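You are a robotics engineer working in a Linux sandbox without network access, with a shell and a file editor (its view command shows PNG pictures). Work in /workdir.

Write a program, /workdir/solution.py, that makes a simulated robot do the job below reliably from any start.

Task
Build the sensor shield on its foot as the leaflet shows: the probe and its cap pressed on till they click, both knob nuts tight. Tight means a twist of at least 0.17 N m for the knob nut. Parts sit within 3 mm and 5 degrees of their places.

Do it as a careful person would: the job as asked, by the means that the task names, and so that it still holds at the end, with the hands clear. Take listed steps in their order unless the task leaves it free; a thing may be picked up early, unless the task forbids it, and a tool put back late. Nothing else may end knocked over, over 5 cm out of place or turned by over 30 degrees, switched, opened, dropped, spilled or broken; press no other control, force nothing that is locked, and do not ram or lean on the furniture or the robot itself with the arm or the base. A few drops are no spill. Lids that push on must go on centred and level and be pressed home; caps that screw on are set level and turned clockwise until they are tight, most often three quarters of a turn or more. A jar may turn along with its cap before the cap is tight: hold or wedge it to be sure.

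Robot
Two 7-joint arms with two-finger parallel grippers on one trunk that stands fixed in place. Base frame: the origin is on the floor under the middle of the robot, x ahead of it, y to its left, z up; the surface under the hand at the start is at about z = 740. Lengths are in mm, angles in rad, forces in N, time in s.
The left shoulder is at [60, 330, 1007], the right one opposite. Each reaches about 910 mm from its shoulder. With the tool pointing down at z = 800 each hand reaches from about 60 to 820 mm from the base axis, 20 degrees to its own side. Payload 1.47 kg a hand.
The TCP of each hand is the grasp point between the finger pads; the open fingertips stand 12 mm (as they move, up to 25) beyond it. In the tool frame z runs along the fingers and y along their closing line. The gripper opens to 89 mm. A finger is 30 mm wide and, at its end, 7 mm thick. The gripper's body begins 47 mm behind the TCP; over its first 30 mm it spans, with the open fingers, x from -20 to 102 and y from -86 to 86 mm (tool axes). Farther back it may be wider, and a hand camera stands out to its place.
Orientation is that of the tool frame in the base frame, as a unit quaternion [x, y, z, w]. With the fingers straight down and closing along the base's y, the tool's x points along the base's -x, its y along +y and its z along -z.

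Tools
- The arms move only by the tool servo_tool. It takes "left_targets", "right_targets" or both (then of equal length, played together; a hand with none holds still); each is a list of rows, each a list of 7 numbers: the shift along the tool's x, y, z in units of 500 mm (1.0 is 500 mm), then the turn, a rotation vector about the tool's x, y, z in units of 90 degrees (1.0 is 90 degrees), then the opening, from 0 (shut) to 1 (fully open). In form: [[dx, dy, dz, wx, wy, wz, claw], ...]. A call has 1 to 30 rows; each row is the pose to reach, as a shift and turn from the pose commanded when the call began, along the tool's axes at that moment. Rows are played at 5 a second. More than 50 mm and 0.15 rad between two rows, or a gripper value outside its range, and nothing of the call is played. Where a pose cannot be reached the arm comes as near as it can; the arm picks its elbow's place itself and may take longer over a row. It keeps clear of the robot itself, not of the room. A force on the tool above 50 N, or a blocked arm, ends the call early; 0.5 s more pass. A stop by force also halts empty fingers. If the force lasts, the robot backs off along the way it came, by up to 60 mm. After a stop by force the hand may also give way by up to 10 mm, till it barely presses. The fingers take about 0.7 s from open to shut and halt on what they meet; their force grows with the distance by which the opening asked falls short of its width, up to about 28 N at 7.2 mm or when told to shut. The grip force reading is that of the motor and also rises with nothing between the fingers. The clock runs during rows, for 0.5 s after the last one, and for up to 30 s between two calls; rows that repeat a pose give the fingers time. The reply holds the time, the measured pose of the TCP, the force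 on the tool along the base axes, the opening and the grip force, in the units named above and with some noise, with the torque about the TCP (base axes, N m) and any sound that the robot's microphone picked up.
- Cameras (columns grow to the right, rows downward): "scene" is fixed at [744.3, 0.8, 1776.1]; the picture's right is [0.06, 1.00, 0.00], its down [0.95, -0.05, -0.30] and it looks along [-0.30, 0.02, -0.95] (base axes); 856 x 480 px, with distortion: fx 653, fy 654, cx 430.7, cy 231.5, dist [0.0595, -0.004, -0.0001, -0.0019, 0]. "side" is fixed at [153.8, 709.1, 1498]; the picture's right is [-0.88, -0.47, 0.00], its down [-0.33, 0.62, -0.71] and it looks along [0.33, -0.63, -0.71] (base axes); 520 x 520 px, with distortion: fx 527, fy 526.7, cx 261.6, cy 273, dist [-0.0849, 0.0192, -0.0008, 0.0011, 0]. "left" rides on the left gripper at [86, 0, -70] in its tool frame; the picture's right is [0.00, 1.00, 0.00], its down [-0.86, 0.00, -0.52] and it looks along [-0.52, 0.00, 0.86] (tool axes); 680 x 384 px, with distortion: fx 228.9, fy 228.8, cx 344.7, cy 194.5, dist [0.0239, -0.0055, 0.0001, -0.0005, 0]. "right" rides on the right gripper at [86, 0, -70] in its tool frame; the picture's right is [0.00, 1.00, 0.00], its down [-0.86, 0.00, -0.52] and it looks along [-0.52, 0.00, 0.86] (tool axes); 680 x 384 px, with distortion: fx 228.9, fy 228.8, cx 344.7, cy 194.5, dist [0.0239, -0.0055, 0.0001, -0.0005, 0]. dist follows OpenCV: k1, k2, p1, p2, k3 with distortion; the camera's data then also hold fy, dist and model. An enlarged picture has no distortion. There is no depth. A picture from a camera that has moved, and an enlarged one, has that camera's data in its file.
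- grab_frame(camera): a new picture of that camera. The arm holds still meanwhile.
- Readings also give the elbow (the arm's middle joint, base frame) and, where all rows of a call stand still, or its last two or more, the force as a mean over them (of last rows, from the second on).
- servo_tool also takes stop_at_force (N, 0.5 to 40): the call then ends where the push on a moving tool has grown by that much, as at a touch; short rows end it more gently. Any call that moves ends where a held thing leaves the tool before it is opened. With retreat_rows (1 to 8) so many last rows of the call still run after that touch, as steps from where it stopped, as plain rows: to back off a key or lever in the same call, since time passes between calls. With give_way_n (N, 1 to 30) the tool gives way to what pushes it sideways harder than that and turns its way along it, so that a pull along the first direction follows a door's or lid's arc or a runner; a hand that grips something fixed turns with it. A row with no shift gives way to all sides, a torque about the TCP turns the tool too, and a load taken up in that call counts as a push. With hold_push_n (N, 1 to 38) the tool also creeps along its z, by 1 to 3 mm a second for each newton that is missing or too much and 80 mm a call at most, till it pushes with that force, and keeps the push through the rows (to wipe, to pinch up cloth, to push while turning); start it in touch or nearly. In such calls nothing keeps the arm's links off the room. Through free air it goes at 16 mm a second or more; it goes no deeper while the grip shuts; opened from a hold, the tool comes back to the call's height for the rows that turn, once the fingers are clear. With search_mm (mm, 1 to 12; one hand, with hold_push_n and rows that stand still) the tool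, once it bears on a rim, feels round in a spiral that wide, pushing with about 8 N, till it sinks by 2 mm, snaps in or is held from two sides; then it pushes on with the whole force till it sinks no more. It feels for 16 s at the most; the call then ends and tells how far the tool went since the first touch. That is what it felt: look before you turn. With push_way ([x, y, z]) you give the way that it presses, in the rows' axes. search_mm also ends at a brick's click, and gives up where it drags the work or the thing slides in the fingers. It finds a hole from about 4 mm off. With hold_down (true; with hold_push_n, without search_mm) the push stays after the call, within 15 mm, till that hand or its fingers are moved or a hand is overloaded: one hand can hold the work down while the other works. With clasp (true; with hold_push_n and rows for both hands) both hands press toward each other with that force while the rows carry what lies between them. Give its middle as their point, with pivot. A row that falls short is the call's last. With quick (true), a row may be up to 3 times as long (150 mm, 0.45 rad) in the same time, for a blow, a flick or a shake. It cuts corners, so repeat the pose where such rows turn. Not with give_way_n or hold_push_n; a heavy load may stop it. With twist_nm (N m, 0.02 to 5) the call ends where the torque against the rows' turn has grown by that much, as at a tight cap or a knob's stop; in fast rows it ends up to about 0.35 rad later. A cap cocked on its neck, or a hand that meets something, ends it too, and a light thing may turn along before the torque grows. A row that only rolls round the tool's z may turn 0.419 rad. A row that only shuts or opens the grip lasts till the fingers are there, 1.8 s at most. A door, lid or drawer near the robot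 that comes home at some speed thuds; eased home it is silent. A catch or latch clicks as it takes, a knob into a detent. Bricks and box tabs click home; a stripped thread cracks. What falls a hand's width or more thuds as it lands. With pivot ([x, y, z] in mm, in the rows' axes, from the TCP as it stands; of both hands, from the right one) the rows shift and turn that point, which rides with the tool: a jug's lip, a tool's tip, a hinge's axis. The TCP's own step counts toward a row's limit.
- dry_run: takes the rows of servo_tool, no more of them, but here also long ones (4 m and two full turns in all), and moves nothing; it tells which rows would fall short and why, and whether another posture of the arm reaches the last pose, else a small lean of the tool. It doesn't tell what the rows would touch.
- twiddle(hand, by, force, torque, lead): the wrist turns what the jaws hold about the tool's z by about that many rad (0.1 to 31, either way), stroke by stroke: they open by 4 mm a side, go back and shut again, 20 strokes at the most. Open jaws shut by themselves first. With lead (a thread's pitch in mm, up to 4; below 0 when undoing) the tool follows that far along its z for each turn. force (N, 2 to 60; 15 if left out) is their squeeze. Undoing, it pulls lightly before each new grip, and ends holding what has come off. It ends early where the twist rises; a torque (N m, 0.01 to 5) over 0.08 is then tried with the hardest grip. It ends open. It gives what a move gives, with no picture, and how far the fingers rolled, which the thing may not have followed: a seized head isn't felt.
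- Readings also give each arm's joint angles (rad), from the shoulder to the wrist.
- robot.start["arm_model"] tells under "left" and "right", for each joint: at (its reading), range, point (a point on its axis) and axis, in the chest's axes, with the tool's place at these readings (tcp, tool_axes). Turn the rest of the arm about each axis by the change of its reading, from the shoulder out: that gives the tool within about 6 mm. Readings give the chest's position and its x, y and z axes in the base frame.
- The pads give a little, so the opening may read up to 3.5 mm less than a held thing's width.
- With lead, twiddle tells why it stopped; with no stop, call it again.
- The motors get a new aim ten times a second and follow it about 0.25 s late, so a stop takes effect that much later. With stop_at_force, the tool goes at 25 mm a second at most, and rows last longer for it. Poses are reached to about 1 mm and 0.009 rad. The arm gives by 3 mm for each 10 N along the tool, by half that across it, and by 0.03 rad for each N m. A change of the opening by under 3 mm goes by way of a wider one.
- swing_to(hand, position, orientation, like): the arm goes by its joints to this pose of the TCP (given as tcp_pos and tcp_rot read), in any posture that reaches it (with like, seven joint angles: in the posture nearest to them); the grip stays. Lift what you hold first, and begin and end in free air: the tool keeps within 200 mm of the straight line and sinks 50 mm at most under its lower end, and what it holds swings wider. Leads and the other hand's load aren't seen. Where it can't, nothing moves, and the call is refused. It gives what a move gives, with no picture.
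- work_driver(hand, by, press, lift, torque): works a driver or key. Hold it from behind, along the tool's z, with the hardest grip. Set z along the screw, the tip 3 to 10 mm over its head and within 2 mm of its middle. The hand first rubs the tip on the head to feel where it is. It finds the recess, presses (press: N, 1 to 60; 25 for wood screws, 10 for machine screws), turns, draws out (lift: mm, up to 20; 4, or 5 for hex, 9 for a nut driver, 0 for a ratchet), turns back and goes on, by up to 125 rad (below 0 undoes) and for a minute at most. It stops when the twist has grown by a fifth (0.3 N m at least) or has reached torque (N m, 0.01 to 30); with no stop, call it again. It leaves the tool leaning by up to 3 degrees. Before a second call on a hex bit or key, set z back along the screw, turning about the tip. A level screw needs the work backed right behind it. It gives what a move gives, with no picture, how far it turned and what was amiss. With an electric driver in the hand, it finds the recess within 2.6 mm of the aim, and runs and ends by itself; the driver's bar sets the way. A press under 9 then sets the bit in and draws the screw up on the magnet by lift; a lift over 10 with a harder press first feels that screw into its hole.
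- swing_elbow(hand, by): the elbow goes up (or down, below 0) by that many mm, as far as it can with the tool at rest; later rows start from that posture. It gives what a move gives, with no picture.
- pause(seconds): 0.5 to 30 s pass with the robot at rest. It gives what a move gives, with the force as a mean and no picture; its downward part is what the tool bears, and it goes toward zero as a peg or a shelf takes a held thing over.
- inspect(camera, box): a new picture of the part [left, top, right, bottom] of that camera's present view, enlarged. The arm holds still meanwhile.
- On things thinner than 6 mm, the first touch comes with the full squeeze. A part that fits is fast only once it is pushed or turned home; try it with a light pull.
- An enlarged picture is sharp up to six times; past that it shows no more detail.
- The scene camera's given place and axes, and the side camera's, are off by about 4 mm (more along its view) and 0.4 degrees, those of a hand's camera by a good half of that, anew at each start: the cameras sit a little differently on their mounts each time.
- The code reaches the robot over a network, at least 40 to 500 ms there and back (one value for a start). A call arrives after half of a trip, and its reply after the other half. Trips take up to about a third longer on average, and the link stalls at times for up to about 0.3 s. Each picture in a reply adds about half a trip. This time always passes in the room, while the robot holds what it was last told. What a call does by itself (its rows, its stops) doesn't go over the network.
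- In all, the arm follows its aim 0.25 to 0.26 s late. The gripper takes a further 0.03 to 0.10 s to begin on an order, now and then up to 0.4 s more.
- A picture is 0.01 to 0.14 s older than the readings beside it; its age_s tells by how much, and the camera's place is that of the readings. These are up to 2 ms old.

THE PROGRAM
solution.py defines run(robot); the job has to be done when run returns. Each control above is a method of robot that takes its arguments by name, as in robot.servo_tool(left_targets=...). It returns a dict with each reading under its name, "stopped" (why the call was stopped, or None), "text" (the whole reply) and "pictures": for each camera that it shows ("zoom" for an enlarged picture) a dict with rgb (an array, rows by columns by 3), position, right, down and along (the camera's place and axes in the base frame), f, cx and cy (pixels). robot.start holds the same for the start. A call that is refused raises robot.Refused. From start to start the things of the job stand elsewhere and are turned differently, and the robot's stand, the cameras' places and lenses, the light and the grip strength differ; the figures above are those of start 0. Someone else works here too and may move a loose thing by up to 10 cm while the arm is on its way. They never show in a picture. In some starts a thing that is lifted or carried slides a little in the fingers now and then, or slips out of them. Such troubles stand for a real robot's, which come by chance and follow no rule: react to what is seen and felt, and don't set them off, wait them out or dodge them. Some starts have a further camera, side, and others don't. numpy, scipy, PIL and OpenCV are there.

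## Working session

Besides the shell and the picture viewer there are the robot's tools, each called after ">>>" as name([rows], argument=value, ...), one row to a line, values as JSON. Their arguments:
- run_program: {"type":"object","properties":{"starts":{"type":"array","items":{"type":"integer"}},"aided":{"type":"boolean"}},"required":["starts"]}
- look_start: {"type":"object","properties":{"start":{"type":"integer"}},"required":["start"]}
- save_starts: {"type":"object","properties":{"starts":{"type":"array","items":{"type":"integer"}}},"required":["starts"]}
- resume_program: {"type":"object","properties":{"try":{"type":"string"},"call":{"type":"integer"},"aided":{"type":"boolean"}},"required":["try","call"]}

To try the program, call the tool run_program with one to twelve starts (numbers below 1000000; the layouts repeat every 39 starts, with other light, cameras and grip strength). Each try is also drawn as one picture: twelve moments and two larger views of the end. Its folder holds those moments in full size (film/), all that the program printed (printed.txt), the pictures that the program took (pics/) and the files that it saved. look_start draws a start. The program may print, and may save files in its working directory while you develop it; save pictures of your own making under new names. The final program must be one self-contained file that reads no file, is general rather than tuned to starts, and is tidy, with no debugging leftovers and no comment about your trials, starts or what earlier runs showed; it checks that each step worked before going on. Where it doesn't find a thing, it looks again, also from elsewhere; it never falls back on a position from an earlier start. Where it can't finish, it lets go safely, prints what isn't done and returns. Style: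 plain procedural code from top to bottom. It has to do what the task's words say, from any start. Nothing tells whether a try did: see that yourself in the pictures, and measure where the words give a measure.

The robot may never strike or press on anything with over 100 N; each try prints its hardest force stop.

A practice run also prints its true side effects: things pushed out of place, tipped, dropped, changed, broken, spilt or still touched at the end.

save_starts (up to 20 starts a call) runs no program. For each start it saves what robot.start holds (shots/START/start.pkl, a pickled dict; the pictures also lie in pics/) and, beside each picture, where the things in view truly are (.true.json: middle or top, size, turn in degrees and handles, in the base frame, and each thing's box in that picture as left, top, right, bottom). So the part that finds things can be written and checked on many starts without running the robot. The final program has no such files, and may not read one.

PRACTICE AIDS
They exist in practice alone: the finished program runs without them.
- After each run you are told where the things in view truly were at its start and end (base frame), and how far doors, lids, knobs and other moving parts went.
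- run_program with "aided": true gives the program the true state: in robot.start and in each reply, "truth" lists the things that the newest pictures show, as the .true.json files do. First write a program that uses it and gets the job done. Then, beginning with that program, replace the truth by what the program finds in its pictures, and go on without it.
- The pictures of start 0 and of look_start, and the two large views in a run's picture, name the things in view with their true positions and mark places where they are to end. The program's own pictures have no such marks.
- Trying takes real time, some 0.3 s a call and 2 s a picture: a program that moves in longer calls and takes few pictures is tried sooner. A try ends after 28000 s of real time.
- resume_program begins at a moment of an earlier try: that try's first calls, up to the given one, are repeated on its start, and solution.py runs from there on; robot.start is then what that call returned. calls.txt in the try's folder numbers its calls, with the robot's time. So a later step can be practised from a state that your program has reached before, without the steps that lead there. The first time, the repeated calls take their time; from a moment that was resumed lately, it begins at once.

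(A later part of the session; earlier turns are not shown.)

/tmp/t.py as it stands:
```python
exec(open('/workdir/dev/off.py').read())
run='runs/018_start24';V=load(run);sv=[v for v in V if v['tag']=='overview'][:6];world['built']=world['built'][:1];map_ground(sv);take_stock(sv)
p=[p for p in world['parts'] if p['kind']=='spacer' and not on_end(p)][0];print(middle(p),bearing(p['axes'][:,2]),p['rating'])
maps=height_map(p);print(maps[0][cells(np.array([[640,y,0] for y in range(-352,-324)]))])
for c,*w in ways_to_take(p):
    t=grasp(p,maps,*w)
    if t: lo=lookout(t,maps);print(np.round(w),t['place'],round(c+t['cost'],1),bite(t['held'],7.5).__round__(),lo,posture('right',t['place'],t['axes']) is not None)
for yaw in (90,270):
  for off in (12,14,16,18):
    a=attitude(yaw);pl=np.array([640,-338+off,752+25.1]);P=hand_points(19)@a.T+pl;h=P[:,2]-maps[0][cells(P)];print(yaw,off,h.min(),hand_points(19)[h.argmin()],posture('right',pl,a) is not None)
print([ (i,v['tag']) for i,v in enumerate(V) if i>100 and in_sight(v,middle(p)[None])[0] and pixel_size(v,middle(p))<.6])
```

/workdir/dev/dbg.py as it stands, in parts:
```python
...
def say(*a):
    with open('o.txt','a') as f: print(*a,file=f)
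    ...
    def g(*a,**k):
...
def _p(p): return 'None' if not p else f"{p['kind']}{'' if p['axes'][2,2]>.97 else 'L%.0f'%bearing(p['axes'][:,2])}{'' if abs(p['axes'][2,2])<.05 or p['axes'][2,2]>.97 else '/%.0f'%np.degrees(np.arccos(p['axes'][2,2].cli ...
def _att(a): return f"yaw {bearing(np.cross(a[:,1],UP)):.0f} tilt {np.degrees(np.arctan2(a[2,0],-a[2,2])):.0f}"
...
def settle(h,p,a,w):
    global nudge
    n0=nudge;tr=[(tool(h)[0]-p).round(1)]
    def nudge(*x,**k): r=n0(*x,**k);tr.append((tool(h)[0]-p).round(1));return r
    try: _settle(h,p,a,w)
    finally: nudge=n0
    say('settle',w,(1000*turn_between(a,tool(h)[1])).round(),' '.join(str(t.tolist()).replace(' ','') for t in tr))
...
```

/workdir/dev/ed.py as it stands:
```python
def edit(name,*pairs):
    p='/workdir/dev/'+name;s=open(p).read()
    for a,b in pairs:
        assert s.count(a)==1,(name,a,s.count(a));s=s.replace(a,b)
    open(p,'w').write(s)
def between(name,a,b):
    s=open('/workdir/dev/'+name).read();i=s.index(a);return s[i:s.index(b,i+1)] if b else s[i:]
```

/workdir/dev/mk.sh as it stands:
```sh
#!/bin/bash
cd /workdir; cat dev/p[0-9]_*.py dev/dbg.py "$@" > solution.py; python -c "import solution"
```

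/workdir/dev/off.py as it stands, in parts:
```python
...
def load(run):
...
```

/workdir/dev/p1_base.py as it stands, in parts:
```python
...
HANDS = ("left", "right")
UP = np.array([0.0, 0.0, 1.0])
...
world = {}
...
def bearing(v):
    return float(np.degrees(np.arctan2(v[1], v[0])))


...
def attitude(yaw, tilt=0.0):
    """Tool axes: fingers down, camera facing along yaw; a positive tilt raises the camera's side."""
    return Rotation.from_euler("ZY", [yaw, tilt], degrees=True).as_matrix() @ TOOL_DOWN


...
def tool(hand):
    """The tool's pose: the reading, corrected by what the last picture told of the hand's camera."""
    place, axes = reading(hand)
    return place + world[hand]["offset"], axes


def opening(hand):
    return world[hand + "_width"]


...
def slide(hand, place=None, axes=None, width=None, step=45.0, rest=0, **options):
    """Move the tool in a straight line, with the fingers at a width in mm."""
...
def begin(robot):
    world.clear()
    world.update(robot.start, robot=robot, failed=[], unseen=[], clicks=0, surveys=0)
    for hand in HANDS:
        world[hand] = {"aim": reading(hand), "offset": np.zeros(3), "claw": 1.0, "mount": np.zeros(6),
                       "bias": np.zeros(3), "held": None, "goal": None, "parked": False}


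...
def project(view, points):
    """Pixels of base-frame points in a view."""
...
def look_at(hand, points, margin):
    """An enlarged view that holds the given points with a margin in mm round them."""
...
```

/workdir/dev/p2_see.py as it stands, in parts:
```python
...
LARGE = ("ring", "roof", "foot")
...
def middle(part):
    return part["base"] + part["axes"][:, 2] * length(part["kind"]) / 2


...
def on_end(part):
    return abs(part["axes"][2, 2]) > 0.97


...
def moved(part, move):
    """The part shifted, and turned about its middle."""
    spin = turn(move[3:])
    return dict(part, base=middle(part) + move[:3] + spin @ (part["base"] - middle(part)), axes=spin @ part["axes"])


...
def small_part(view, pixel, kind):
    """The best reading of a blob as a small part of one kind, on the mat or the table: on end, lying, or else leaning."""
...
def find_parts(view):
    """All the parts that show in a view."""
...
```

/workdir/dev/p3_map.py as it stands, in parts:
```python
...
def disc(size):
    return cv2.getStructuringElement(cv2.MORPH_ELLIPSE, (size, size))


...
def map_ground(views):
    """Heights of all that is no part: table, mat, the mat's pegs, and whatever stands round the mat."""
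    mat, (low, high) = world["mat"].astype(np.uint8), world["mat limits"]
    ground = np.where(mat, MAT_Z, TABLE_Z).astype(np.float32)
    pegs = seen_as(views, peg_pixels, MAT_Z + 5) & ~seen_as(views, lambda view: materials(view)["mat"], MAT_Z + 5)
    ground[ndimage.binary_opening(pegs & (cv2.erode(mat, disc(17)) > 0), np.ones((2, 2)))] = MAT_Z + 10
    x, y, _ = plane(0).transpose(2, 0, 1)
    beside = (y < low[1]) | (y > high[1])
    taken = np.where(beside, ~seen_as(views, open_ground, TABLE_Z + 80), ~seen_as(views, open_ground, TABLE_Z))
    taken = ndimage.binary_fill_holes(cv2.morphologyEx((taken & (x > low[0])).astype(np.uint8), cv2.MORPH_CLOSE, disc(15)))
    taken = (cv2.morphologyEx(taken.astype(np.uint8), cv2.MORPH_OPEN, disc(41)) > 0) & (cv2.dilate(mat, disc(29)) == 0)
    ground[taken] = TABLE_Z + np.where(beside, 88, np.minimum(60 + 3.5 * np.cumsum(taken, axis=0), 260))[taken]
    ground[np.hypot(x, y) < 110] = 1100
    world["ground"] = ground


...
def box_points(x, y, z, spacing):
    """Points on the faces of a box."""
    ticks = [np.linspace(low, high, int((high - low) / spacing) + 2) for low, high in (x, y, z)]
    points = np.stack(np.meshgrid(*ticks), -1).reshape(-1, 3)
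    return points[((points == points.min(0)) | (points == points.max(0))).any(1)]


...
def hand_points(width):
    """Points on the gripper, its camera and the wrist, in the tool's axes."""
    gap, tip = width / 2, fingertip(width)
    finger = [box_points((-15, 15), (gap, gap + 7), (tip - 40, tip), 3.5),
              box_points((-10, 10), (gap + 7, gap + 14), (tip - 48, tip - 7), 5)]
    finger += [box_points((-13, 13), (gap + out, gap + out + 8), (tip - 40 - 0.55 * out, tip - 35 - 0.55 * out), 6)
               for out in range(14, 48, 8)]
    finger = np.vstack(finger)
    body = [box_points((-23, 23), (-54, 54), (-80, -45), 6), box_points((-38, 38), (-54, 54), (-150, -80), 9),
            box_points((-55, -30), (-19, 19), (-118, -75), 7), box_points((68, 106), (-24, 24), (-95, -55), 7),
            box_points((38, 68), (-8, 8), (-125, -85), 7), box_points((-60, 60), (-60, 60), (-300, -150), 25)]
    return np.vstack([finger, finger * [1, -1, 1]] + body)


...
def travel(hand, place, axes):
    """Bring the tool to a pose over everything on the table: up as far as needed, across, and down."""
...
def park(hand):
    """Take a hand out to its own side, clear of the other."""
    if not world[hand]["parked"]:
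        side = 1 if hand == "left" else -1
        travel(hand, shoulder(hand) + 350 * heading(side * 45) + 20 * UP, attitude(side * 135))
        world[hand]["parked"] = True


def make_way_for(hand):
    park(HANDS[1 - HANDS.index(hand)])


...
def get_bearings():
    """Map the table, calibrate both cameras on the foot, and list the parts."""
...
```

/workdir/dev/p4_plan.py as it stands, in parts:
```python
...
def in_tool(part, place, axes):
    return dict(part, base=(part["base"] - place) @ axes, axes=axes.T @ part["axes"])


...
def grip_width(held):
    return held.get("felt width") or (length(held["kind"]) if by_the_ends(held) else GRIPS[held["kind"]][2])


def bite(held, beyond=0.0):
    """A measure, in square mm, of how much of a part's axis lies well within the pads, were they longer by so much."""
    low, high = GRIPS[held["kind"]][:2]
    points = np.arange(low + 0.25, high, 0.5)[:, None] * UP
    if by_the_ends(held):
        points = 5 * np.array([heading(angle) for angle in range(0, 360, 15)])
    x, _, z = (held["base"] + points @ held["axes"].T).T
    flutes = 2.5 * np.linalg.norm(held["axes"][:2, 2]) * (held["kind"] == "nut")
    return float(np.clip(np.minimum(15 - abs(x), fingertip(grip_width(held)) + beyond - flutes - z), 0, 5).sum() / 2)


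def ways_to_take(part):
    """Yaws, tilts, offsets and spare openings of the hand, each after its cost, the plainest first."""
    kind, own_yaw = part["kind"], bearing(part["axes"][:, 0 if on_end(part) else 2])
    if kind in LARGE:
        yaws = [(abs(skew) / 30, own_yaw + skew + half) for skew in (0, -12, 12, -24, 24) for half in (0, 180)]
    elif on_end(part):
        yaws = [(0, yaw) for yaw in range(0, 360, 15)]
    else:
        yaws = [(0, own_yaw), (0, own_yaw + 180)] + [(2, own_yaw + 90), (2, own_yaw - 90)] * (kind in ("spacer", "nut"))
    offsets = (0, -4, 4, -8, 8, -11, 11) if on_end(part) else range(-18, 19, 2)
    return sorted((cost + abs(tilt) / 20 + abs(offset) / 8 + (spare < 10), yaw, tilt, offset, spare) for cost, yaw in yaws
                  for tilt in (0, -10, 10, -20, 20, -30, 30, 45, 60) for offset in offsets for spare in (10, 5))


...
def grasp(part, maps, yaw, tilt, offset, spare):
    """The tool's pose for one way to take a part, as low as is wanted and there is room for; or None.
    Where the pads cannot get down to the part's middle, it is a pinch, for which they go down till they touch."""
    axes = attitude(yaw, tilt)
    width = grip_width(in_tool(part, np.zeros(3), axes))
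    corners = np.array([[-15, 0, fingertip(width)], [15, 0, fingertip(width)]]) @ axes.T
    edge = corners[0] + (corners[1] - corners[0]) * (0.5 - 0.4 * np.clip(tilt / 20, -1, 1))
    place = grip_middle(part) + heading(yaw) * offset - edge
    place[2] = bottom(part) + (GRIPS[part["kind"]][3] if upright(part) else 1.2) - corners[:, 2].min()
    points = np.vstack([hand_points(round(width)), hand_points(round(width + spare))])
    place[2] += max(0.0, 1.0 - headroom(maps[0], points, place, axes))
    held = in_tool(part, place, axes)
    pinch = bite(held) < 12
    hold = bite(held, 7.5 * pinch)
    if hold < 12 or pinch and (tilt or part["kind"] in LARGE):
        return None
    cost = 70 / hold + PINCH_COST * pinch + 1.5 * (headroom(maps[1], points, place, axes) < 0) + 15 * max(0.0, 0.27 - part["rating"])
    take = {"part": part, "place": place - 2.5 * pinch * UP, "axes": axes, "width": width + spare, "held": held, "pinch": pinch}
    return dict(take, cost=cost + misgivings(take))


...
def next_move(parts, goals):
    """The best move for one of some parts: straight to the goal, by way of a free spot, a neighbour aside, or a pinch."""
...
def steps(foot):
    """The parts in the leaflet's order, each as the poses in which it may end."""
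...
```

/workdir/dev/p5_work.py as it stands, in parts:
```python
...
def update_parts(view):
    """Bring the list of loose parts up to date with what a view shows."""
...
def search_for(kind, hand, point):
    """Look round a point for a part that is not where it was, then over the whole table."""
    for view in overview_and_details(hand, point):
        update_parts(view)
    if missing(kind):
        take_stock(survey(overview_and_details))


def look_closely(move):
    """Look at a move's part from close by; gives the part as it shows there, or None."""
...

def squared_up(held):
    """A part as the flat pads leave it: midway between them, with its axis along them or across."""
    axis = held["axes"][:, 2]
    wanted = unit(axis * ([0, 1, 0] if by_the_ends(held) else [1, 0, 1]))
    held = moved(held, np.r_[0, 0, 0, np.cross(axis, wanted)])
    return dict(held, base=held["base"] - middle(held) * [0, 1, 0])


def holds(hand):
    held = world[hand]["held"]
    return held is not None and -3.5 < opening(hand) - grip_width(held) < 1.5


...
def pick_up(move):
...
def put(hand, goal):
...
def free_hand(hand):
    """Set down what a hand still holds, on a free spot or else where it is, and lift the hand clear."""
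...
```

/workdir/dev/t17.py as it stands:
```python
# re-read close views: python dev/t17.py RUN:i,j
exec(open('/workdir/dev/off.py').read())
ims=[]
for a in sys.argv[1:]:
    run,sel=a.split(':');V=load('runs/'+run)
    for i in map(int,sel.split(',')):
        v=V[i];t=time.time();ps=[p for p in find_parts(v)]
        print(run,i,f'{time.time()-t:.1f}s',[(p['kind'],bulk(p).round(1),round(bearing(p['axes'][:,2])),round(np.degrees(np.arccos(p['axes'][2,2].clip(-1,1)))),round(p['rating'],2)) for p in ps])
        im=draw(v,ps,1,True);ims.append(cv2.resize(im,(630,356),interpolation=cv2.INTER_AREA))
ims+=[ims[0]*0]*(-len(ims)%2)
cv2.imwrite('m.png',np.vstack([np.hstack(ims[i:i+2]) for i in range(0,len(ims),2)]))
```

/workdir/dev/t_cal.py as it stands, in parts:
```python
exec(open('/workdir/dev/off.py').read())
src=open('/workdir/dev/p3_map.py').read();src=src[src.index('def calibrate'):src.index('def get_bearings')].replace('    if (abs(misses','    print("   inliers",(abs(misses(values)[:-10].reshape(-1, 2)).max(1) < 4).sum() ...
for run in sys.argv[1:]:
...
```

```bash
cd /workdir && python - <<'EOF'
exec(open('/workdir/dev/ed.py').read())
edit('p3_map.py',('cv2.dilate(mat, disc(29))','cv2.dilate(mat, disc(33))'),('box_points((-23, 23), (-54, 54), (-80, -45), 6)','box_points((-21, 23), (-54, 54), (-80, -45), 6)'))
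edit('p4_plan.py',('    if hold < 12 or pinch and (tilt or part["kind"] in LARGE):','    if pinch and (hold < 8 or tilt or part["kind"] in LARGE):'))
EOF
python /tmp/t.py; cat > dev/x7.py <<'EOF'

def _run(robot):
    begin(robot);get_bearings()
    for rnd in range(2):
      for kind in ('spacer','nut'):
        goals=[g for n,g in steps(world['built'][0]) if g[0]['kind']==kind][0]
        for p in [p for p in world['parts'] if p['kind']==kind and not on_end(p)]:
            for attempt in range(3):
                q=[o for o in world['parts'] if o['kind']==kind and np.linalg.norm(middle(o)-middle(p))<15]
                if not q: break
                m=next_move(q[:1],goals)
                say('PLAN',_p(q[0]),m and (m['goal']['how'],m['total'],m['pinch']))
                if not m or m['goal']['how']!='rest': break
                seen=look_closely(m)
                if not seen: continue
                m=next_move([seen],goals)
                if not m or m['goal']['how']!='rest': say('no relay now',m and m['total']);break
                say('MOVE',_att(m['axes']),m['place'],'bite',bite(m['held']),m['pinch'],_att(m['put axes']),m['goal'].get('lean'),m['total'])
                try:
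                    pick_up(m);put(m['hand'],m['goal'])
                    v=look_at(m['hand'],middle(m['goal']),45);update_parts(v);say('AFTER',[_p(o) for o in find_parts(v)]);break
                except Trouble as t:
                    world['failed'].append((m['place'],m['axes']));where=tool(m['hand'])[0];free_hand(m['hand']);search_for(kind,m['hand'],where)
    for h in HANDS: free_hand(h);park(h)
EOF
dev/mk.sh dev/x7.py
```

```text
[ 639.91 -338.28  747.  ] 90.2 0.20584067585305788
[828. 828. 828. 828. 828. 828. 828. 828. 828. 740. 740. 740. 740. 740. 740. 740. 740. 740. 740. 740. 740. 751. 751. 751. 751. 751. 751. 751.]
90 12 -28.899999999999977 [ 13.  -39.5 -22. ] True
90 14 -28.899999999999977 [ 13.  -39.5 -22. ] True
90 16 -5.899999999999977 [ 17.5 -54.  -45. ] True
90 18 -5.899999999999977 [ 23. -54. -45.] True
270 12 -28.899999999999977 [-13.   39.5 -22. ] True
270 14 -28.899999999999977 [-13.   39.5 -22. ] True
270 16 -5.899999999999977 [-21.    31.26 -45.  ] True
270 18 -5.899999999999977 [-21.    36.95 -45.  ] True
[(102, 'overview_and_details'), (112, 'overview_and_details')]
```

>>> run_program(starts=[24,6,35,30], aided=true)

```text
start 24: the program ran to its end; ended at 186 s after 64 calls; force stops 0; side effects: none; picture: runs/022_start24/film.png
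truly, at the start (base frame, mm): shield spacer middle [337.0, -203.0, 748.0], turned 124.0 degrees; shield spacer middle [334.0, -239.0, 748.0], turned -80.0 degrees; louvre ring middle [435.0, 235.0, 763.0], turned -90.0 degrees; shield spacer middle [325.0, -145.0, 748.0], turned -29.0 degrees; shield spacer middle [641.0, -338.0, 746.0], turned 180.0 degrees; louvre ring middle [435.0, 385.0, 763.0], turned -90.0 degrees; shield spacer middle [490.0, -103.0, 759.0], turned 50.0 degrees; shield spacer middle [322.0, -276.0, 748.0], turned -20.0 degrees; louvre ring middle [585.0, 235.0, 763.0], turned -90.0 degrees; shield spacer middle [437.0, -111.0, 759.0], turned -152.0 degrees; shield spacer middle [489.0, -67.0, 759.0], turned 10.0 degrees; louvre ring middle [585.0, 385.0, 763.0], turned -90.0 degrees; shield spacer middle [385.0, -149.0, 759.0], turned 2.0 degrees; shield spacer middle [502.0, -321.0, 759.0], turned -168.0 degrees; shield roof middle [580.0, -100.0, 764.0], turned -90.0 degrees; temperature probe middle [325.0, -16.0, 748.0], turned -93.0 degrees
truly, at the end (base frame, mm): shield spacer middle [337.0, -203.0, 748.0], turned 124.0 degrees; shield spacer middle [334.0, -239.0, 748.0], turned -80.0 degrees; louvre ring middle [435.0, 235.0, 763.0], turned -90.0 degrees; shield spacer middle [325.0, -145.0, 748.0], turned -29.0 degrees; shield spacer middle [641.0, -338.0, 746.0], turned 180.0 degrees; louvre ring middle [435.0, 385.0, 763.0], turned -90.0 degrees; shield spacer middle [490.0, -103.0, 759.0], turned 50.0 degrees; shield spacer middle [322.0, -276.0, 748.0], turned -20.0 degrees; louvre ring middle [585.0, 235.0, 763.0], turned -90.0 degrees; shield spacer middle [437.0, -111.0, 759.0], turned -152.0 degrees; shield spacer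 middle [489.0, -67.0, 759.0], turned 10.0 degrees; louvre ring middle [585.0, 385.0, 763.0], turned -90.0 degrees; shield spacer middle [385.0, -149.0, 759.0], turned 2.0 degrees; shield spacer middle [502.0, -321.0, 759.0], turned -168.0 degrees; shield roof middle [580.0, -100.0, 764.0], turned -90.0 degrees; temperature probe middle [325.0, -16.0, 748.0], turned -93.0 degrees

start 6: the program ran to its end; ended at 157 s after 65 calls; force stops 0; side effects: none; picture: runs/022_start6/film.png
truly, at the start (base frame, mm): shield spacer middle [378.0, -32.0, 759.0], turned 116.0 degrees; shield spacer middle [496.0, 201.0, 759.0], turned -167.0 degrees; louvre ring middle [326.0, 278.0, 763.0], turned 95.0 degrees; shield spacer middle [577.0, 93.0, 759.0], turned 73.0 degrees; shield spacer middle [266.0, 70.0, 746.0], turned -83.0 degrees; louvre ring middle [385.0, 435.0, 763.0], turned -90.0 degrees; shield spacer middle [466.0, -294.0, 748.0], turned -161.0 degrees; shield spacer middle [272.0, 111.0, 748.0], turned 147.0 degrees; louvre ring middle [535.0, 285.0, 763.0], turned -90.0 degrees; shield spacer middle [332.0, -272.0, 759.0], turned 81.0 degrees; shield spacer middle [289.0, -143.0, 746.0], turned 144.0 degrees; louvre ring middle [535.0, 435.0, 763.0], turned -90.0 degrees; shield spacer middle [553.0, -272.0, 759.0], turned -37.0 degrees; shield spacer middle [279.0, -3.0, 748.0], turned -138.0 degrees; shield roof middle [500.0, -36.0, 764.0], turned -4.0 degrees; temperature probe middle [441.0, 301.0, 775.0], turned 21.0 degrees
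truly, at the end (base frame, mm): shield spacer middle [378.0, -32.0, 759.0], turned 116.0 degrees; shield spacer middle [496.0, 201.0, 759.0], turned -167.0 degrees; louvre ring middle [326.0, 278.0, 763.0], turned 95.0 degrees; shield spacer middle [577.0, 93.0, 759.0], turned 73.0 degrees; shield spacer middle [266.0, 70.0, 746.0], turned -83.0 degrees; louvre ring middle [385.0, 435.0, 763.0], turned -90.0 degrees; shield spacer middle [466.0, -294.0, 748.0], turned -161.0 degrees; shield spacer middle [272.0, 111.0, 748.0], turned 147.0 degrees; louvre ring middle [535.0, 285.0, 763.0], turned -90.0 degrees; shield spacer middle [332.0, -272.0, 759.0], turned 81.0 degrees; shield spacer middle [445.0, -130.0, 757.0], turned 120.0 degrees; louvre ring middle [535.0, 435.0, 763.0], turned -90.0 degrees; shield spacer middle [553.0, -272.0, 759.0], turned -37.0 degrees; shield spacer middle [279.0, -3.0, 748.0], turned -138.0 degrees; shield roof middle [500.0, -36.0, 764.0], turned -4.0 degrees; temperature probe middle [441.0, 301.0, 775.0], turned 21.0 degrees

start 35: the program ran to its end; ended at 135 s after 52 calls; force stops 0; side effects: none; picture: runs/022_start35/film.png
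truly, at the start (base frame, mm): shield spacer middle [436.0, 44.0, 759.0], turned -173.0 degrees; shield spacer middle [643.0, 24.0, 759.0], turned -74.0 degrees; louvre ring middle [435.0, 235.0, 763.0], turned -90.0 degrees; shield spacer middle [415.0, -324.0, 759.0], turned 120.0 degrees; shield spacer middle [574.0, -320.0, 759.0], turned 12.0 degrees; louvre ring middle [435.0, 385.0, 763.0], turned -90.0 degrees; shield spacer middle [342.0, -164.0, 748.0], turned -125.0 degrees; shield spacer middle [339.0, 33.0, 748.0], turned 22.0 degrees; louvre ring middle [585.0, 235.0, 763.0], turned -90.0 degrees; shield spacer middle [339.0, -210.0, 748.0], turned 22.0 degrees; shield spacer middle [440.0, 89.0, 759.0], turned 178.0 degrees; louvre ring middle [585.0, 385.0, 763.0], turned -90.0 degrees; shield spacer middle [340.0, -62.0, 746.0], turned 92.0 degrees; shield spacer middle [483.0, -345.0, 748.0], turned 30.0 degrees; shield roof middle [569.0, -77.0, 764.0], turned -174.0 degrees; temperature probe middle [447.0, 13.0, 775.0], turned -6.0 degrees
truly, at the end (base frame, mm): shield spacer middle [436.0, 44.0, 759.0], turned -173.0 degrees; shield spacer middle [643.0, 24.0, 759.0], turned -74.0 degrees; louvre ring middle [435.0, 235.0, 763.0], turned -90.0 degrees; shield spacer middle [415.0, -324.0, 759.0], turned 120.0 degrees; shield spacer middle [574.0, -320.0, 759.0], turned 12.0 degrees; louvre ring middle [435.0, 385.0, 763.0], turned -90.0 degrees; shield spacer middle [342.0, -164.0, 748.0], turned -125.0 degrees; shield spacer middle [339.0, 33.0, 748.0], turned 22.0 degrees; louvre ring middle [585.0, 235.0, 763.0], turned -90.0 degrees; shield spacer middle [339.0, -210.0, 748.0], turned 22.0 degrees; shield spacer middle [440.0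, 89.0, 759.0], turned 178.0 degrees; louvre ring middle [585.0, 385.0, 763.0], turned -90.0 degrees; shield spacer middle [340.0, -62.0, 746.0], turned 92.0 degrees; shield spacer middle [483.0, -345.0, 748.0], turned 30.0 degrees; shield roof middle [569.0, -77.0, 764.0], turned -174.0 degrees; temperature probe middle [447.0, 13.0, 775.0], turned -6.0 degrees

start 30: the program ran to its end; ended at 235 s after 103 calls; force stops 0; side effects: none; picture: runs/022_start30/film.png
truly, at the start (base frame, mm): shield spacer middle [539.0, -17.0, 759.0], turned 125.0 degrees; shield spacer middle [389.0, -76.0, 746.0], turned 81.0 degrees; louvre ring middle [485.0, 285.0, 763.0], turned -90.0 degrees; shield spacer middle [443.0, 199.0, 759.0], turned -60.0 degrees; shield spacer middle [458.0, -273.0, 759.0], turned -24.0 degrees; louvre ring middle [485.0, 435.0, 763.0], turned -90.0 degrees; shield spacer middle [381.0, -220.0, 748.0], turned -107.0 degrees; shield spacer middle [742.0, -239.0, 746.0], turned 112.0 degrees; louvre ring middle [635.0, 285.0, 763.0], turned -90.0 degrees; shield spacer middle [728.0, -94.0, 746.0], turned 87.0 degrees; shield spacer middle [390.0, 109.0, 748.0], turned -177.0 degrees; louvre ring middle [635.0, 435.0, 763.0], turned -90.0 degrees; shield spacer middle [380.0, -169.0, 748.0], turned 136.0 degrees; shield spacer middle [611.0, -273.0, 759.0], turned 125.0 degrees; shield roof middle [630.0, -50.0, 764.0], turned -90.0 degrees; temperature probe middle [490.0, 61.0, 775.0], turned 104.0 degrees
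truly, at the end (base frame, mm): shield spacer middle [539.0, -17.0, 759.0], turned 125.0 degrees; shield spacer middle [389.0, -76.0, 746.0], turned 81.0 degrees; louvre ring middle [485.0, 285.0, 763.0], turned -90.0 degrees; shield spacer middle [443.0, 199.0, 759.0], turned -60.0 degrees; shield spacer middle [458.0, -273.0, 759.0], turned -24.0 degrees; louvre ring middle [485.0, 435.0, 763.0], turned -90.0 degrees; shield spacer middle [381.0, -220.0, 748.0], turned -107.0 degrees; shield spacer middle [547.0, -119.0, 757.0], turned 90.0 degrees; louvre ring middle [635.0, 285.0, 763.0], turned -90.0 degrees; shield spacer middle [728.0, -94.0, 746.0], turned 87.0 degrees; shield spacer middle [390.0, 109.0, 748.0], turned -177.0 degrees; louvre ring middle [635.0, 435.0, 763.0], turned -90.0 degrees; shield spacer middle [380.0, -169.0, 748.0], turned 136.0 degrees; shield spacer middle [611.0, -273.0, 759.0], turned 125.0 degrees; shield roof middle [630.0, -50.0, 764.0], turned -90.0 degrees; temperature probe middle [490.0, 61.0, 775.0], turned 104.0 degrees
```

```bash
cd /workdir; for s in 24 6 35 30; do echo == $s; sed -n '/^get_bearings/,$p' runs/022_start$s/o.txt | grep -v "^settle\|^take_stock\|^get_b\|^route" | cut -c1-190; done; grep -h "^pick_up" runs/020_*/o.txt runs/018_*/o.txt | awk '{print int($6+0.5)}' | sort -n | uniq -c | tr '\n' ';'
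```

```text
== 24
PLAN spacerL87 [ 640.2 -338.3  747. ] 0.21 None
PLAN nutL-40 [ 371.3 -346.8  751.4] 0.30 ('rest', np.float64(9.847015204649873), False)
look_closely t125 c46 v18 nutL-40 [ 371.3 -346.8  751.4] 0.30 -> nutL-41 [ 371.1 -347.   751.4] 0.29 n19
MOVE yaw 139 tilt 0 [ 383.13 -357.45  770.1 ] bite 23.000000000000007 False yaw 150 tilt 66 24 9.502291852457269
seen_in_hand t134 c51 v19  d [-0.2  0.  -0. ] rot [-0.  0.  0.] score 0.32 offset [-1.12 -0.09  1.06]
pick_up t135 c52 v19 w 21.0 held [-25.5   0.   18.2]
   > lower<set_down<put [144.6, 57] [ 491.6 -174.7  785.3] F [0.1, 0.0, 0.7] T [-0.01, 0.03, -0.02] w 21.0 row 12: FORCE {}
set_down t145 c57 v19 off [0.  0.4 0.4] F [0.1, 0.0, 0.7] w 21.0
AFTER ['nut [ 494.9 -176.8  760. ] 0.28']
PLAN spacerL87 [ 640.2 -338.3  747. ] 0.21 None
real 395 sim [186.2, 64]
== 6
PLAN spacerL54 [ 289.5 -144.1  747. ] 0.38 ('rest', np.float64(12.080209681594418), False)
look_closely t117 c48 v18 spacerL54 [ 289.5 -144.1  747. ] 0.38 -> spacerL54 [ 289.3 -143.4  747. ] 0.54 n19
MOVE yaw -36 tilt 0 [ 276.33 -134.05  766.3 ] bite 13.323724356957818 False yaw -60 tilt -0 0 11.940877990461553
seen_in_hand t137 c53 v19  d [-0.2  0.  -0. ] rot [ 0. -0. -0.] score 0.67 offset [ 0.99 -0.57  1.22]
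pick_up t138 c54 v19 w 16.1 held [-16.   -8.   20.1]
   > lower<set_down<put [145.1, 58] [ 437.5 -116.6  778.4] F [0.3, -0.1, 0.2] T [-0.01, 0.01, -0.03] w 16.1 row 12: FORCE {}
set_down t145 c58 v19 off [ 0.5 -0.4  0.3] F [0.3, -0.1, 0.2] w 16.1
AFTER ['spacerL40/79 [ 447.1 -128.7  759.4] 0.22', 'spacerL30 [ 429.4 -139.8  758. ] 0.11']
PLAN spacerL7 [266.8  69.7 747. ] 0.27 ('thread', np.float64(7.305853984342983), False)
PLAN spacerL30 [ 446.5 -130.5  758. ] 0.59 ('thread', np.float64(4.569576601700015), False)
PLAN spacerL7 [266.8  69.7 747. ] 0.27 ('thread', np.float64(7.305853984342983), False)
real 275 sim [157.1, 65]
== 35
PLAN spacerL1 [340.3 -61.5 747. ] 0.50 ('thread', np.float64(6.335751441945593), False)
PLAN nutL173 [ 682.5 -284.   751.4] 0.29 ('rest', np.float64(18.233371291460664), True)
look_closely t116 c48 v18 nutL173 [ 682.5 -284.   751.4] 0.29 -> nutL-0/41 [ 680.7 -283.9  751.8] 0.37 n19
no relay now None
PLAN spacerL1 [340.3 -61.5 747. ] 0.50 ('thread', np.float64(6.299357368944914), False)
PLAN nutL-0/41 [ 680.7 -283.9  751.8] 0.37 None
real 308 sim [135.0, 52]
== 30
PLAN spacerL170 [388.  -75.6 747. ] 0.45 ('thread', np.float64(7.7353858229374755), False)
PLAN spacerL22 [ 740.8 -239.1  747. ] 0.35 ('rest', np.float64(7.612816016426528), False)
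look_closely t119 c47 v18 spacerL22 [ 740.8 -239.1  747. ] 0.35 -> spacerL22 [ 740.4 -238.6  747. ] 0.68 n19
MOVE yaw -68 tilt 0 [ 741.87 -242.32  770.1 ] bite 27.999999999999915 False yaw -90 tilt -0 0 7.756520111557802
seen_in_hand t138 c52 v19  d [-1.4 -0.  -0. ] rot [-0.  -1.6  0. ] score 0.73 offset [-1.21  0.17  0.4 ]
pick_up t140 c53 v19 w 15.8 held [ 2.5 -8.  23.1]
   > lower<set_down<put [150.7, 58] [ 545.9 -123.2  779.8] F [-0.9, -0.7, 0.4] T [0.03, 0.01, 0.0] w 15.8 row 15: FORCE {}
set_down t151 c58 v19 off [ 0.8 -0.1 -1.2] F [-0.9, -0.7, 0.4] w 15.8
AFTER ['spacerL-180 [ 545.6 -119.1  758. ] 0.63']
PLAN spacerL-1 [726.3 -93.9 747. ] 0.34 ('thread', np.float64(7.192622683744073), False)
PLAN nutL180 [ 742.4 -183.   751.4] 0.47 ('rest', np.float64(6.006508155591169), False)
look_closely t161 c63 v21 nutL180 [ 742.4 -183.   751.4] 0.47 -> nutL2 [ 738.9 -182.3  751.4] 0.40 n19
MOVE yaw -178 tilt 0 [ 746.75 -182.08  766.3 ] bite 65.19999999999978 False yaw 180 tilt 66 24 4.52064500927324
seen_in_hand t174 c69 v22  d [-0.1  0.  -0. ] rot [0. 0. 0.] score 0.37 offset [-1.52  0.71  0.36]
pick_up t175 c70 v22 w 21.3 held [-16.5   0.   15. ]
   > lower<set_down<put [188.5, 77] [524.8 -69.9 775.5] F [0.6, -0.1, -0.4] T [0.04, 0.01, 0.02] w 21.3 row 13: FORCE {}
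set_down t188 c77 v22 off [ 0.5 -0.1  0.2] F [0.6, -0.1, -0.4] w 21.3
AFTER ['nut [529.5 -70.  760. ] 0.49', 'spacer [537.3 -16.2 759. ] 0.32']
PLAN nutL-78 [ 537.4 -303.3  751.4] 0.36 ('rest', np.float64(4.1469449334770205), False)
look_closely t201 c85 v24 nutL-78 [ 537.4 -303.3  751.4] 0.36 -> nutL-78 [ 537.4 -303.6  751.4] 0.37 n19
MOVE yaw 102 tilt 0 [ 538.95 -311.32  766.3 ] bite 65.19999999999996 False yaw 120 tilt 66 24 3.7885463798587566
seen_in_hand t210 c89 v25  d [0.1 0.  0. ] rot [ 0.  0. -0.] score 0.32 offset [-1.34  0.63  0.09]
pick_up t211 c90 v25 w 21.2 held [-16.4   0.   15.4]
   > lower<set_down<put [220.2, 95] [434.6  55.6 775.5] F [-0.3, -0.2, -0.3] T [-0.01, 0.0, 0.06] w 21.2 row 13: FORCE {}
set_down t220 c95 v25 off [-0.   1.   0.1] F [-0.3, -0.2, -0.3] w 21.2
AFTER ['probe [489.3  61.7 774.5] 0.42', 'nut [437.   51.3 760. ] 0.30']
PLAN spacerL1 [ 545.6 -119.1  758. ] 0.64 ('thread', np.float64(4.559991871349451), False)
PLAN spacerL170 [388.  -75.6 747. ] 0.45 ('thread', np.float64(7.945356935592498), False)
PLAN spacerL-1 [726.3 -93.9 747. ] 0.34 ('thread', np.float64(7.28305420798592), False)
real 368 sim [234.9, 103]
      1 12;    111 13;    141 14;     45 16;      8 18;     17 19;     18 21;     10 22;     17 23;     90 50;
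```

```bash
cd /workdir && python - <<'EOF'
exec(open('/workdir/dev/ed.py').read())
sq=between('p5_work.py','def squared_up(','def holds(')
edit('p5_work.py',(sq,''))
edit('p4_plan.py',('def bite(',sq+'def bite('),
(between('p4_plan.py','    elif on_end(part):\n        yaws','    offsets ='),'''    elif on_end(part):
        yaws = [(0, yaw) for yaw in range(0, 360, 15)]
    else:
        skews = np.arange(0, 360, 22.5)
        angles = np.arcsin(abs(np.sin(np.radians(skews))) * min(1.0, np.linalg.norm(part["axes"][:2, 2])))
        by_ends = 2 + 10 * (np.pi / 2 - angles) if kind in ("spacer", "nut") else np.inf
        yaws = list(zip(np.minimum(10 * angles, by_ends), own_yaw + skews))
'''),
('''    width = grip_width(in_tool(part, np.zeros(3), axes))
''','''    loose = in_tool(part, np.zeros(3), axes)
    width = grip_width(loose)
    spare += 14 * np.linalg.norm(squared_up(loose)["axes"][:, 2] - loose["axes"][:, 2])
'''),
('''    held = in_tool(part, place, axes)
    pinch''','''    held = squared_up(in_tool(part, place, axes))
    pinch'''))
EOF
cat > /tmp/t.py <<'EOF'
exec(open('/workdir/dev/t_plan.py').read().split("if __name__")[0])
run='runs/022_start35';V=load(run)
p=[p for p in world['parts'] if p['kind']=='nut' and not on_end(p)][0]
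goals=[g for n,g in steps(world['built'][0]) if g[0]['kind']=='nut'][0]
t=time.time();m=next_move([p],goals);print(time.time()-t)
print(m['place'],bearing(np.cross(m['axes'][:,1],UP)),m['axes'][2,0],m['put axes'][2,0],m['total'],m['pinch'],bite(m['held']),m['width'],m['goal'].get('lean'))
EOF
python /tmp/t.py; cat > dev/x8.py <<'EOF'
exec(open('/workdir/dev/x7.py').read()) if False else None
_run7=_run
def _run(robot):
    if not any(abs(t['centre'][0]-641)<3 and abs(t['centre'][1]+338)<3 for t in robot.start['truth']): return _run7(robot)
    begin(robot);get_bearings();h='right';make_way_for(h)
    p=[p for p in world['parts'] if p['kind']=='spacer' and not on_end(p)][0];a=attitude(90)
    def look(p):
        travel(h,middle(p)+[0,14,125],a);v=look_at(h,middle(p),45);q=small_part(v,project(v,middle(p)),'spacer');say('SEEN',_p(q),[_p(o) for o in find_parts(v)],[t['centre'] for t in _TR[0] or [] if t['centre'][1]<-325]);return q
    def down(p,w):
        pl=np.array([middle(p)[0],middle(p)[1]+14.5,790]);slide(h,pl,a,w,rest=3,stop_at_force=5);settle(h,pl,a,.5);nudge(h,-17*UP,stop_at_force=3,step=1.5);say('DOWN',tool(h)[0],opening(h))
    p=look(p);down(p,24)
    slide(h,width=0);say('SHUT',tool(h)[0],opening(h),world[h+'_wrist_force']);look_at(h,middle(p),30)
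    nudge(h,20*UP,step=5);say('LIFT',opening(h))
    if opening(h)>3:
        nudge(h,[0,80,30]);say('CARRIED',opening(h));look_at(h,tool(h)[0]-30*UP,30);nudge(h,-50*UP,stop_at_force=3);slide(h,width=30);nudge(h,80*UP);return
    slide(h,width=40);p=look(p);down(p,24);slide(h,width=15,rest=3);nudge(h,np.array([0,0,.5]))
    for i in range(4):
        nudge(h,np.array([15.,0,0]),step=3,stop_at_force=12);say('DRAG',tool(h)[0],opening(h),world[h+'_wrist_force'])
    slide(h,width=30,rest=2);nudge(h,80*UP);slide(h,width=80);look(moved(p,np.r_[50,0,0,0,0,0]))
EOF
sed -i 1d dev/x8.py; dev/mk.sh dev/x7.py dev/x8.py; python -c "
import json,glob
for f in glob.glob('shots/24/pics/*.true.json'): print(f,[t['centre'] for t in json.load(open(f))['things'] if t['centre'][1]<-325])"
```

```text
5.136548042297363
[ 681.91 -283.91  777.1 ] -67.5527162026803 0.0 -0.31437187964093516 10.336710831192047 False 25.79132328725305 41.340647252007486 0
shots/24/pics/000_side.true.json [[641.0, -338.0, 746.0]]
shots/24/pics/000_scene.true.json [[641.0, -338.0, 746.0]]
shots/24/pics/000_right.true.json [[641.0, -338.0, 746.0]]
shots/24/pics/000_left.true.json [[641.0, -338.0, 746.0]]
```

>>> run_program(starts=[24,35], aided=true)

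```text
start 24: the program ran to its end; ended at 173 s after 79 calls; force stops 0; side effects: none; picture: runs/023_start24/film.png
truly, at the start (base frame, mm): shield spacer middle [337.0, -203.0, 748.0], turned 124.0 degrees; shield spacer middle [334.0, -239.0, 748.0], turned -80.0 degrees; louvre ring middle [435.0, 235.0, 763.0], turned -90.0 degrees; shield spacer middle [325.0, -145.0, 748.0], turned -29.0 degrees; shield spacer middle [641.0, -338.0, 746.0], turned 180.0 degrees; louvre ring middle [435.0, 385.0, 763.0], turned -90.0 degrees; shield spacer middle [490.0, -103.0, 759.0], turned 50.0 degrees; shield spacer middle [322.0, -276.0, 748.0], turned -20.0 degrees; louvre ring middle [585.0, 235.0, 763.0], turned -90.0 degrees; shield spacer middle [437.0, -111.0, 759.0], turned -152.0 degrees; shield spacer middle [489.0, -67.0, 759.0], turned 10.0 degrees; louvre ring middle [585.0, 385.0, 763.0], turned -90.0 degrees; shield spacer middle [385.0, -149.0, 759.0], turned 2.0 degrees; shield spacer middle [502.0, -321.0, 759.0], turned -168.0 degrees; shield roof middle [580.0, -100.0, 764.0], turned -90.0 degrees; temperature probe middle [325.0, -16.0, 748.0], turned -93.0 degrees
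truly, at the end (base frame, mm): shield spacer middle [337.0, -203.0, 748.0], turned 124.0 degrees; shield spacer middle [334.0, -239.0, 748.0], turned -80.0 degrees; louvre ring middle [435.0, 235.0, 763.0], turned -90.0 degrees; shield spacer middle [325.0, -145.0, 748.0], turned -29.0 degrees; shield spacer middle [641.0, -338.0, 746.0], turned 180.0 degrees; louvre ring middle [435.0, 385.0, 763.0], turned -90.0 degrees; shield spacer middle [490.0, -103.0, 759.0], turned 50.0 degrees; shield spacer middle [322.0, -276.0, 748.0], turned -20.0 degrees; louvre ring middle [585.0, 235.0, 763.0], turned -90.0 degrees; shield spacer middle [437.0, -111.0, 759.0], turned -152.0 degrees; shield spacer middle [489.0, -67.0, 759.0], turned 10.0 degrees; louvre ring middle [585.0, 385.0, 763.0], turned -90.0 degrees; shield spacer middle [385.0, -149.0, 759.0], turned 2.0 degrees; shield spacer middle [502.0, -321.0, 759.0], turned -168.0 degrees; shield roof middle [580.0, -100.0, 764.0], turned -90.0 degrees; temperature probe middle [325.0, -16.0, 748.0], turned -93.0 degrees

start 35: the program ran to its end; ended at 138 s after 64 calls; force stops 0; side effects: none; picture: runs/023_start35/film.png
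truly, at the start (base frame, mm): shield spacer middle [436.0, 44.0, 759.0], turned -173.0 degrees; shield spacer middle [643.0, 24.0, 759.0], turned -74.0 degrees; louvre ring middle [435.0, 235.0, 763.0], turned -90.0 degrees; shield spacer middle [415.0, -324.0, 759.0], turned 120.0 degrees; shield spacer middle [574.0, -320.0, 759.0], turned 12.0 degrees; louvre ring middle [435.0, 385.0, 763.0], turned -90.0 degrees; shield spacer middle [342.0, -164.0, 748.0], turned -125.0 degrees; shield spacer middle [339.0, 33.0, 748.0], turned 22.0 degrees; louvre ring middle [585.0, 235.0, 763.0], turned -90.0 degrees; shield spacer middle [339.0, -210.0, 748.0], turned 22.0 degrees; shield spacer middle [440.0, 89.0, 759.0], turned 178.0 degrees; louvre ring middle [585.0, 385.0, 763.0], turned -90.0 degrees; shield spacer middle [340.0, -62.0, 746.0], turned 92.0 degrees; shield spacer middle [483.0, -345.0, 748.0], turned 30.0 degrees; shield roof middle [569.0, -77.0, 764.0], turned -174.0 degrees; temperature probe middle [447.0, 13.0, 775.0], turned -6.0 degrees
truly, at the end (base frame, mm): shield spacer middle [436.0, 44.0, 759.0], turned -173.0 degrees; shield spacer middle [643.0, 24.0, 759.0], turned -74.0 degrees; louvre ring middle [435.0, 235.0, 763.0], turned -90.0 degrees; shield spacer middle [415.0, -324.0, 759.0], turned 120.0 degrees; shield spacer middle [574.0, -320.0, 759.0], turned 12.0 degrees; louvre ring middle [435.0, 385.0, 763.0], turned -90.0 degrees; shield spacer middle [342.0, -164.0, 748.0], turned -125.0 degrees; shield spacer middle [339.0, 33.0, 748.0], turned 22.0 degrees; louvre ring middle [585.0, 235.0, 763.0], turned -90.0 degrees; shield spacer middle [339.0, -210.0, 748.0], turned 22.0 degrees; shield spacer middle [440.0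, 89.0, 759.0], turned 178.0 degrees; louvre ring middle [585.0, 385.0, 763.0], turned -90.0 degrees; shield spacer middle [340.0, -62.0, 746.0], turned 92.0 degrees; shield spacer middle [483.0, -345.0, 748.0], turned 30.0 degrees; shield roof middle [569.0, -77.0, 764.0], turned -174.0 degrees; temperature probe middle [447.0, 13.0, 775.0], turned -6.0 degrees
```

```bash
cd /workdir; for s in 24 35; do echo == $s; sed -n '/^get_bearings/,$p' runs/023_start$s/o.txt | grep -v "^settle\|^take_stock\|^get_b\|^route" | cut -c1-220; done
```

```text
== 24
SEEN spacerL0 [ 639.4 -340.8  747. ] 0.01 ['capL17 [ 649.2 -378.8  749.4] 0.17'] [[641.0, -338.0, 746.0]]
   > down<_run<run [137.5, 56] [ 639.5 -326.6  779.9] F [0.1, -0.5, -0.7] T [-0.01, 0.0, 0.0] w 23.6 row 10: FORCE {}
DOWN [ 639.54 -326.61  779.94] 23.6
SHUT [ 639.54 -326.61  779.94] 0.0 [-0.2, 0.3, -0.3]
LIFT 0.0
SEEN spacerL-4 [ 641.2 -339.4  747. ] 0.01 ['spacerL0 [ 669.5 -304.   758. ] 0.14', 'spacerL0 [ 624.7 -303.7  758. ] 0.12', 'capL109 [ 641.2 -384.2  749.4] 0.10'] [[641.0, -338.0, 746.0]]
   > down<_run<run [156.7, 67] [ 640.6 -324.1  779.4] F [0.3, -0.6, -0.1] T [0.03, 0.01, 0.01] w 23.9 row 11: FORCE {}
DOWN [ 640.63 -324.06  779.37] 23.9
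DRAG [ 655.63 -324.16  779.37] 15.1 [0.2, 0.5, -0.7]
DRAG [ 671.13 -324.56  779.87] 15.1 [-0.6, 0.0, -0.3]
DRAG [ 686.03 -324.36  779.67] 15.1 [-0.5, -1.5, -0.3]
DRAG [ 700.63 -324.26  779.77] 15.1 [-0.1, -0.1, 0.0]
SEEN spacerL0 [ 690.1 -344.6  747. ] 0.01 ['capL109 [ 655.1 -381.   749.4] 0.17'] [[641.0, -338.0, 746.0]]
real 281 sim [172.5, 79]
== 35
PLAN spacerL2 [339.8 -61.1 747. ] 0.50 ('thread', np.float64(6.072175309796278), False)
PLAN nutL173 [ 682.5 -284.9  751.4] 0.21 ('rest', np.float64(19.08309555652934), True)
look_closely t114 c48 v18 nutL173 [ 682.5 -284.9  751.4] 0.21 -> nutL-0/41 [ 680.6 -284.3  751.8] 0.36 n19
MOVE yaw -68 tilt 0 [ 681.83 -284.3   777.1 ] bite 25.85408665827046 False yaw -60 tilt -18 0 9.448434106511518
seen_in_hand t122 c52 v19  d [ 0.8 -0.2  0. ] rot [0. 0. 0.] score 0.17 offset [0.18 0.79 1.6 ]
pick_up t123 c53 v19 w 21.5 held [ 5.2 -0.6 37.5]
   > lower<set_down<put [128.6, 57] [ 500.1 -164.5  792.2] F [0.5, -0.1, -0.6] T [0.0, -0.02, 0.0] w 21.5 row 9: FORCE {}
set_down t129 c57 v19 off [-0.4 -0.1  4.1] F [0.5, -0.1, -0.6] w 21.5
AFTER ['nut [ 505.5 -174.8  760. ] 0.36', 'spacerL41 [ 510.3 -189.6  758. ] 0.11']
PLAN spacerL2 [339.8 -61.1 747. ] 0.50 ('thread', np.float64(6.026569334608331), False)
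real 282 sim [137.8, 64]
```

```bash
cd /workdir && python dev/t17.py 023_start24:18,19,20,21 | cut -c1-200; python - <<'EOF'
exec(open('/workdir/dev/off.py').read())
V=load('runs/023_start24');print(V[19]['tool'][0],V[19]['width'])
EOF
```

```text
023_start24 18 5.0s [('cap', array([ 648.2, -379.1,  749.4]), 17, 90, 0.17)]
023_start24 19 1.1s [('cap', array([ 648.9, -378.5,  749.4]), 11, 90, 0.11)]
023_start24 20 2.0s [('cap', array([ 639.4, -386.1,  749.4]), 114, 90, 0.12), ('spacer', array([ 627.7, -303.8,  758. ]), 1, 90, 0.11)]
023_start24 21 5.7s [('cap', array([ 655.3, -381.9,  749.4]), 108, 90, 0.16)]
[ 639.27 -327.18  779.66] 0.0
```

View /workdir/m.png

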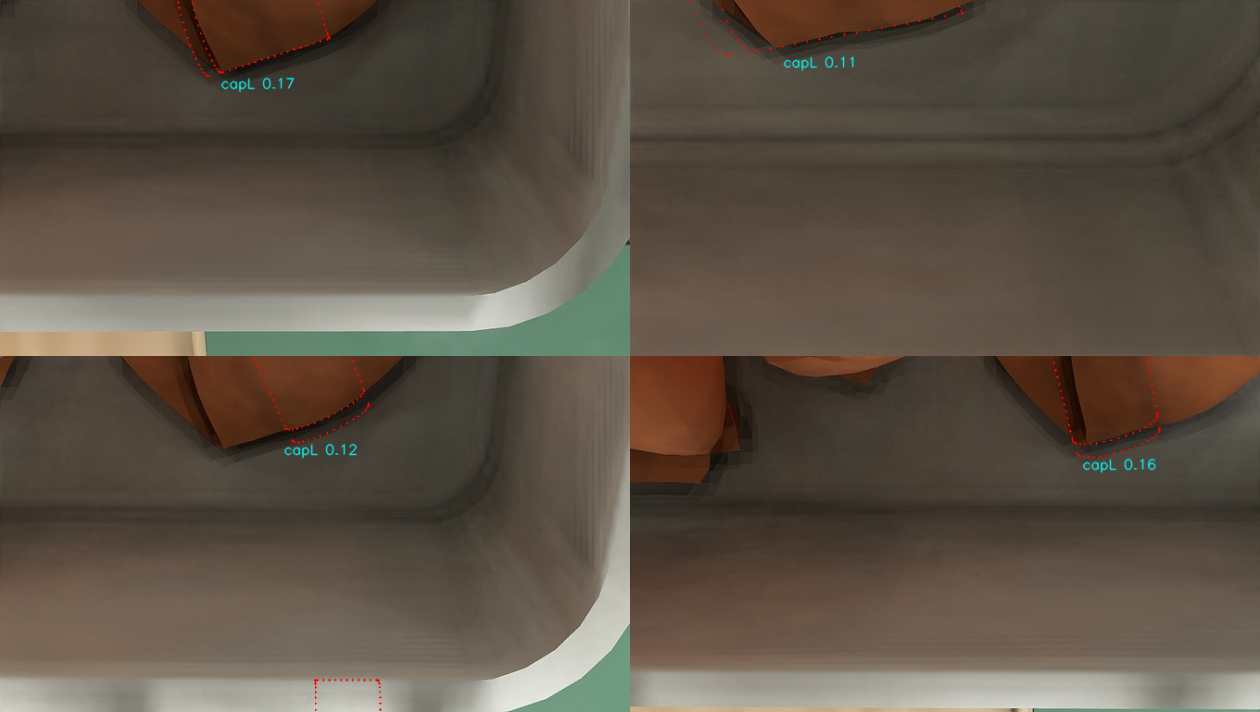

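```bash
cd /workdir && sed -i 's/a=attitude(90)/a=attitude(-90)/' dev/x8.py && dev/mk.sh dev/x7.py dev/x8.py
```

```text
(no output)
```

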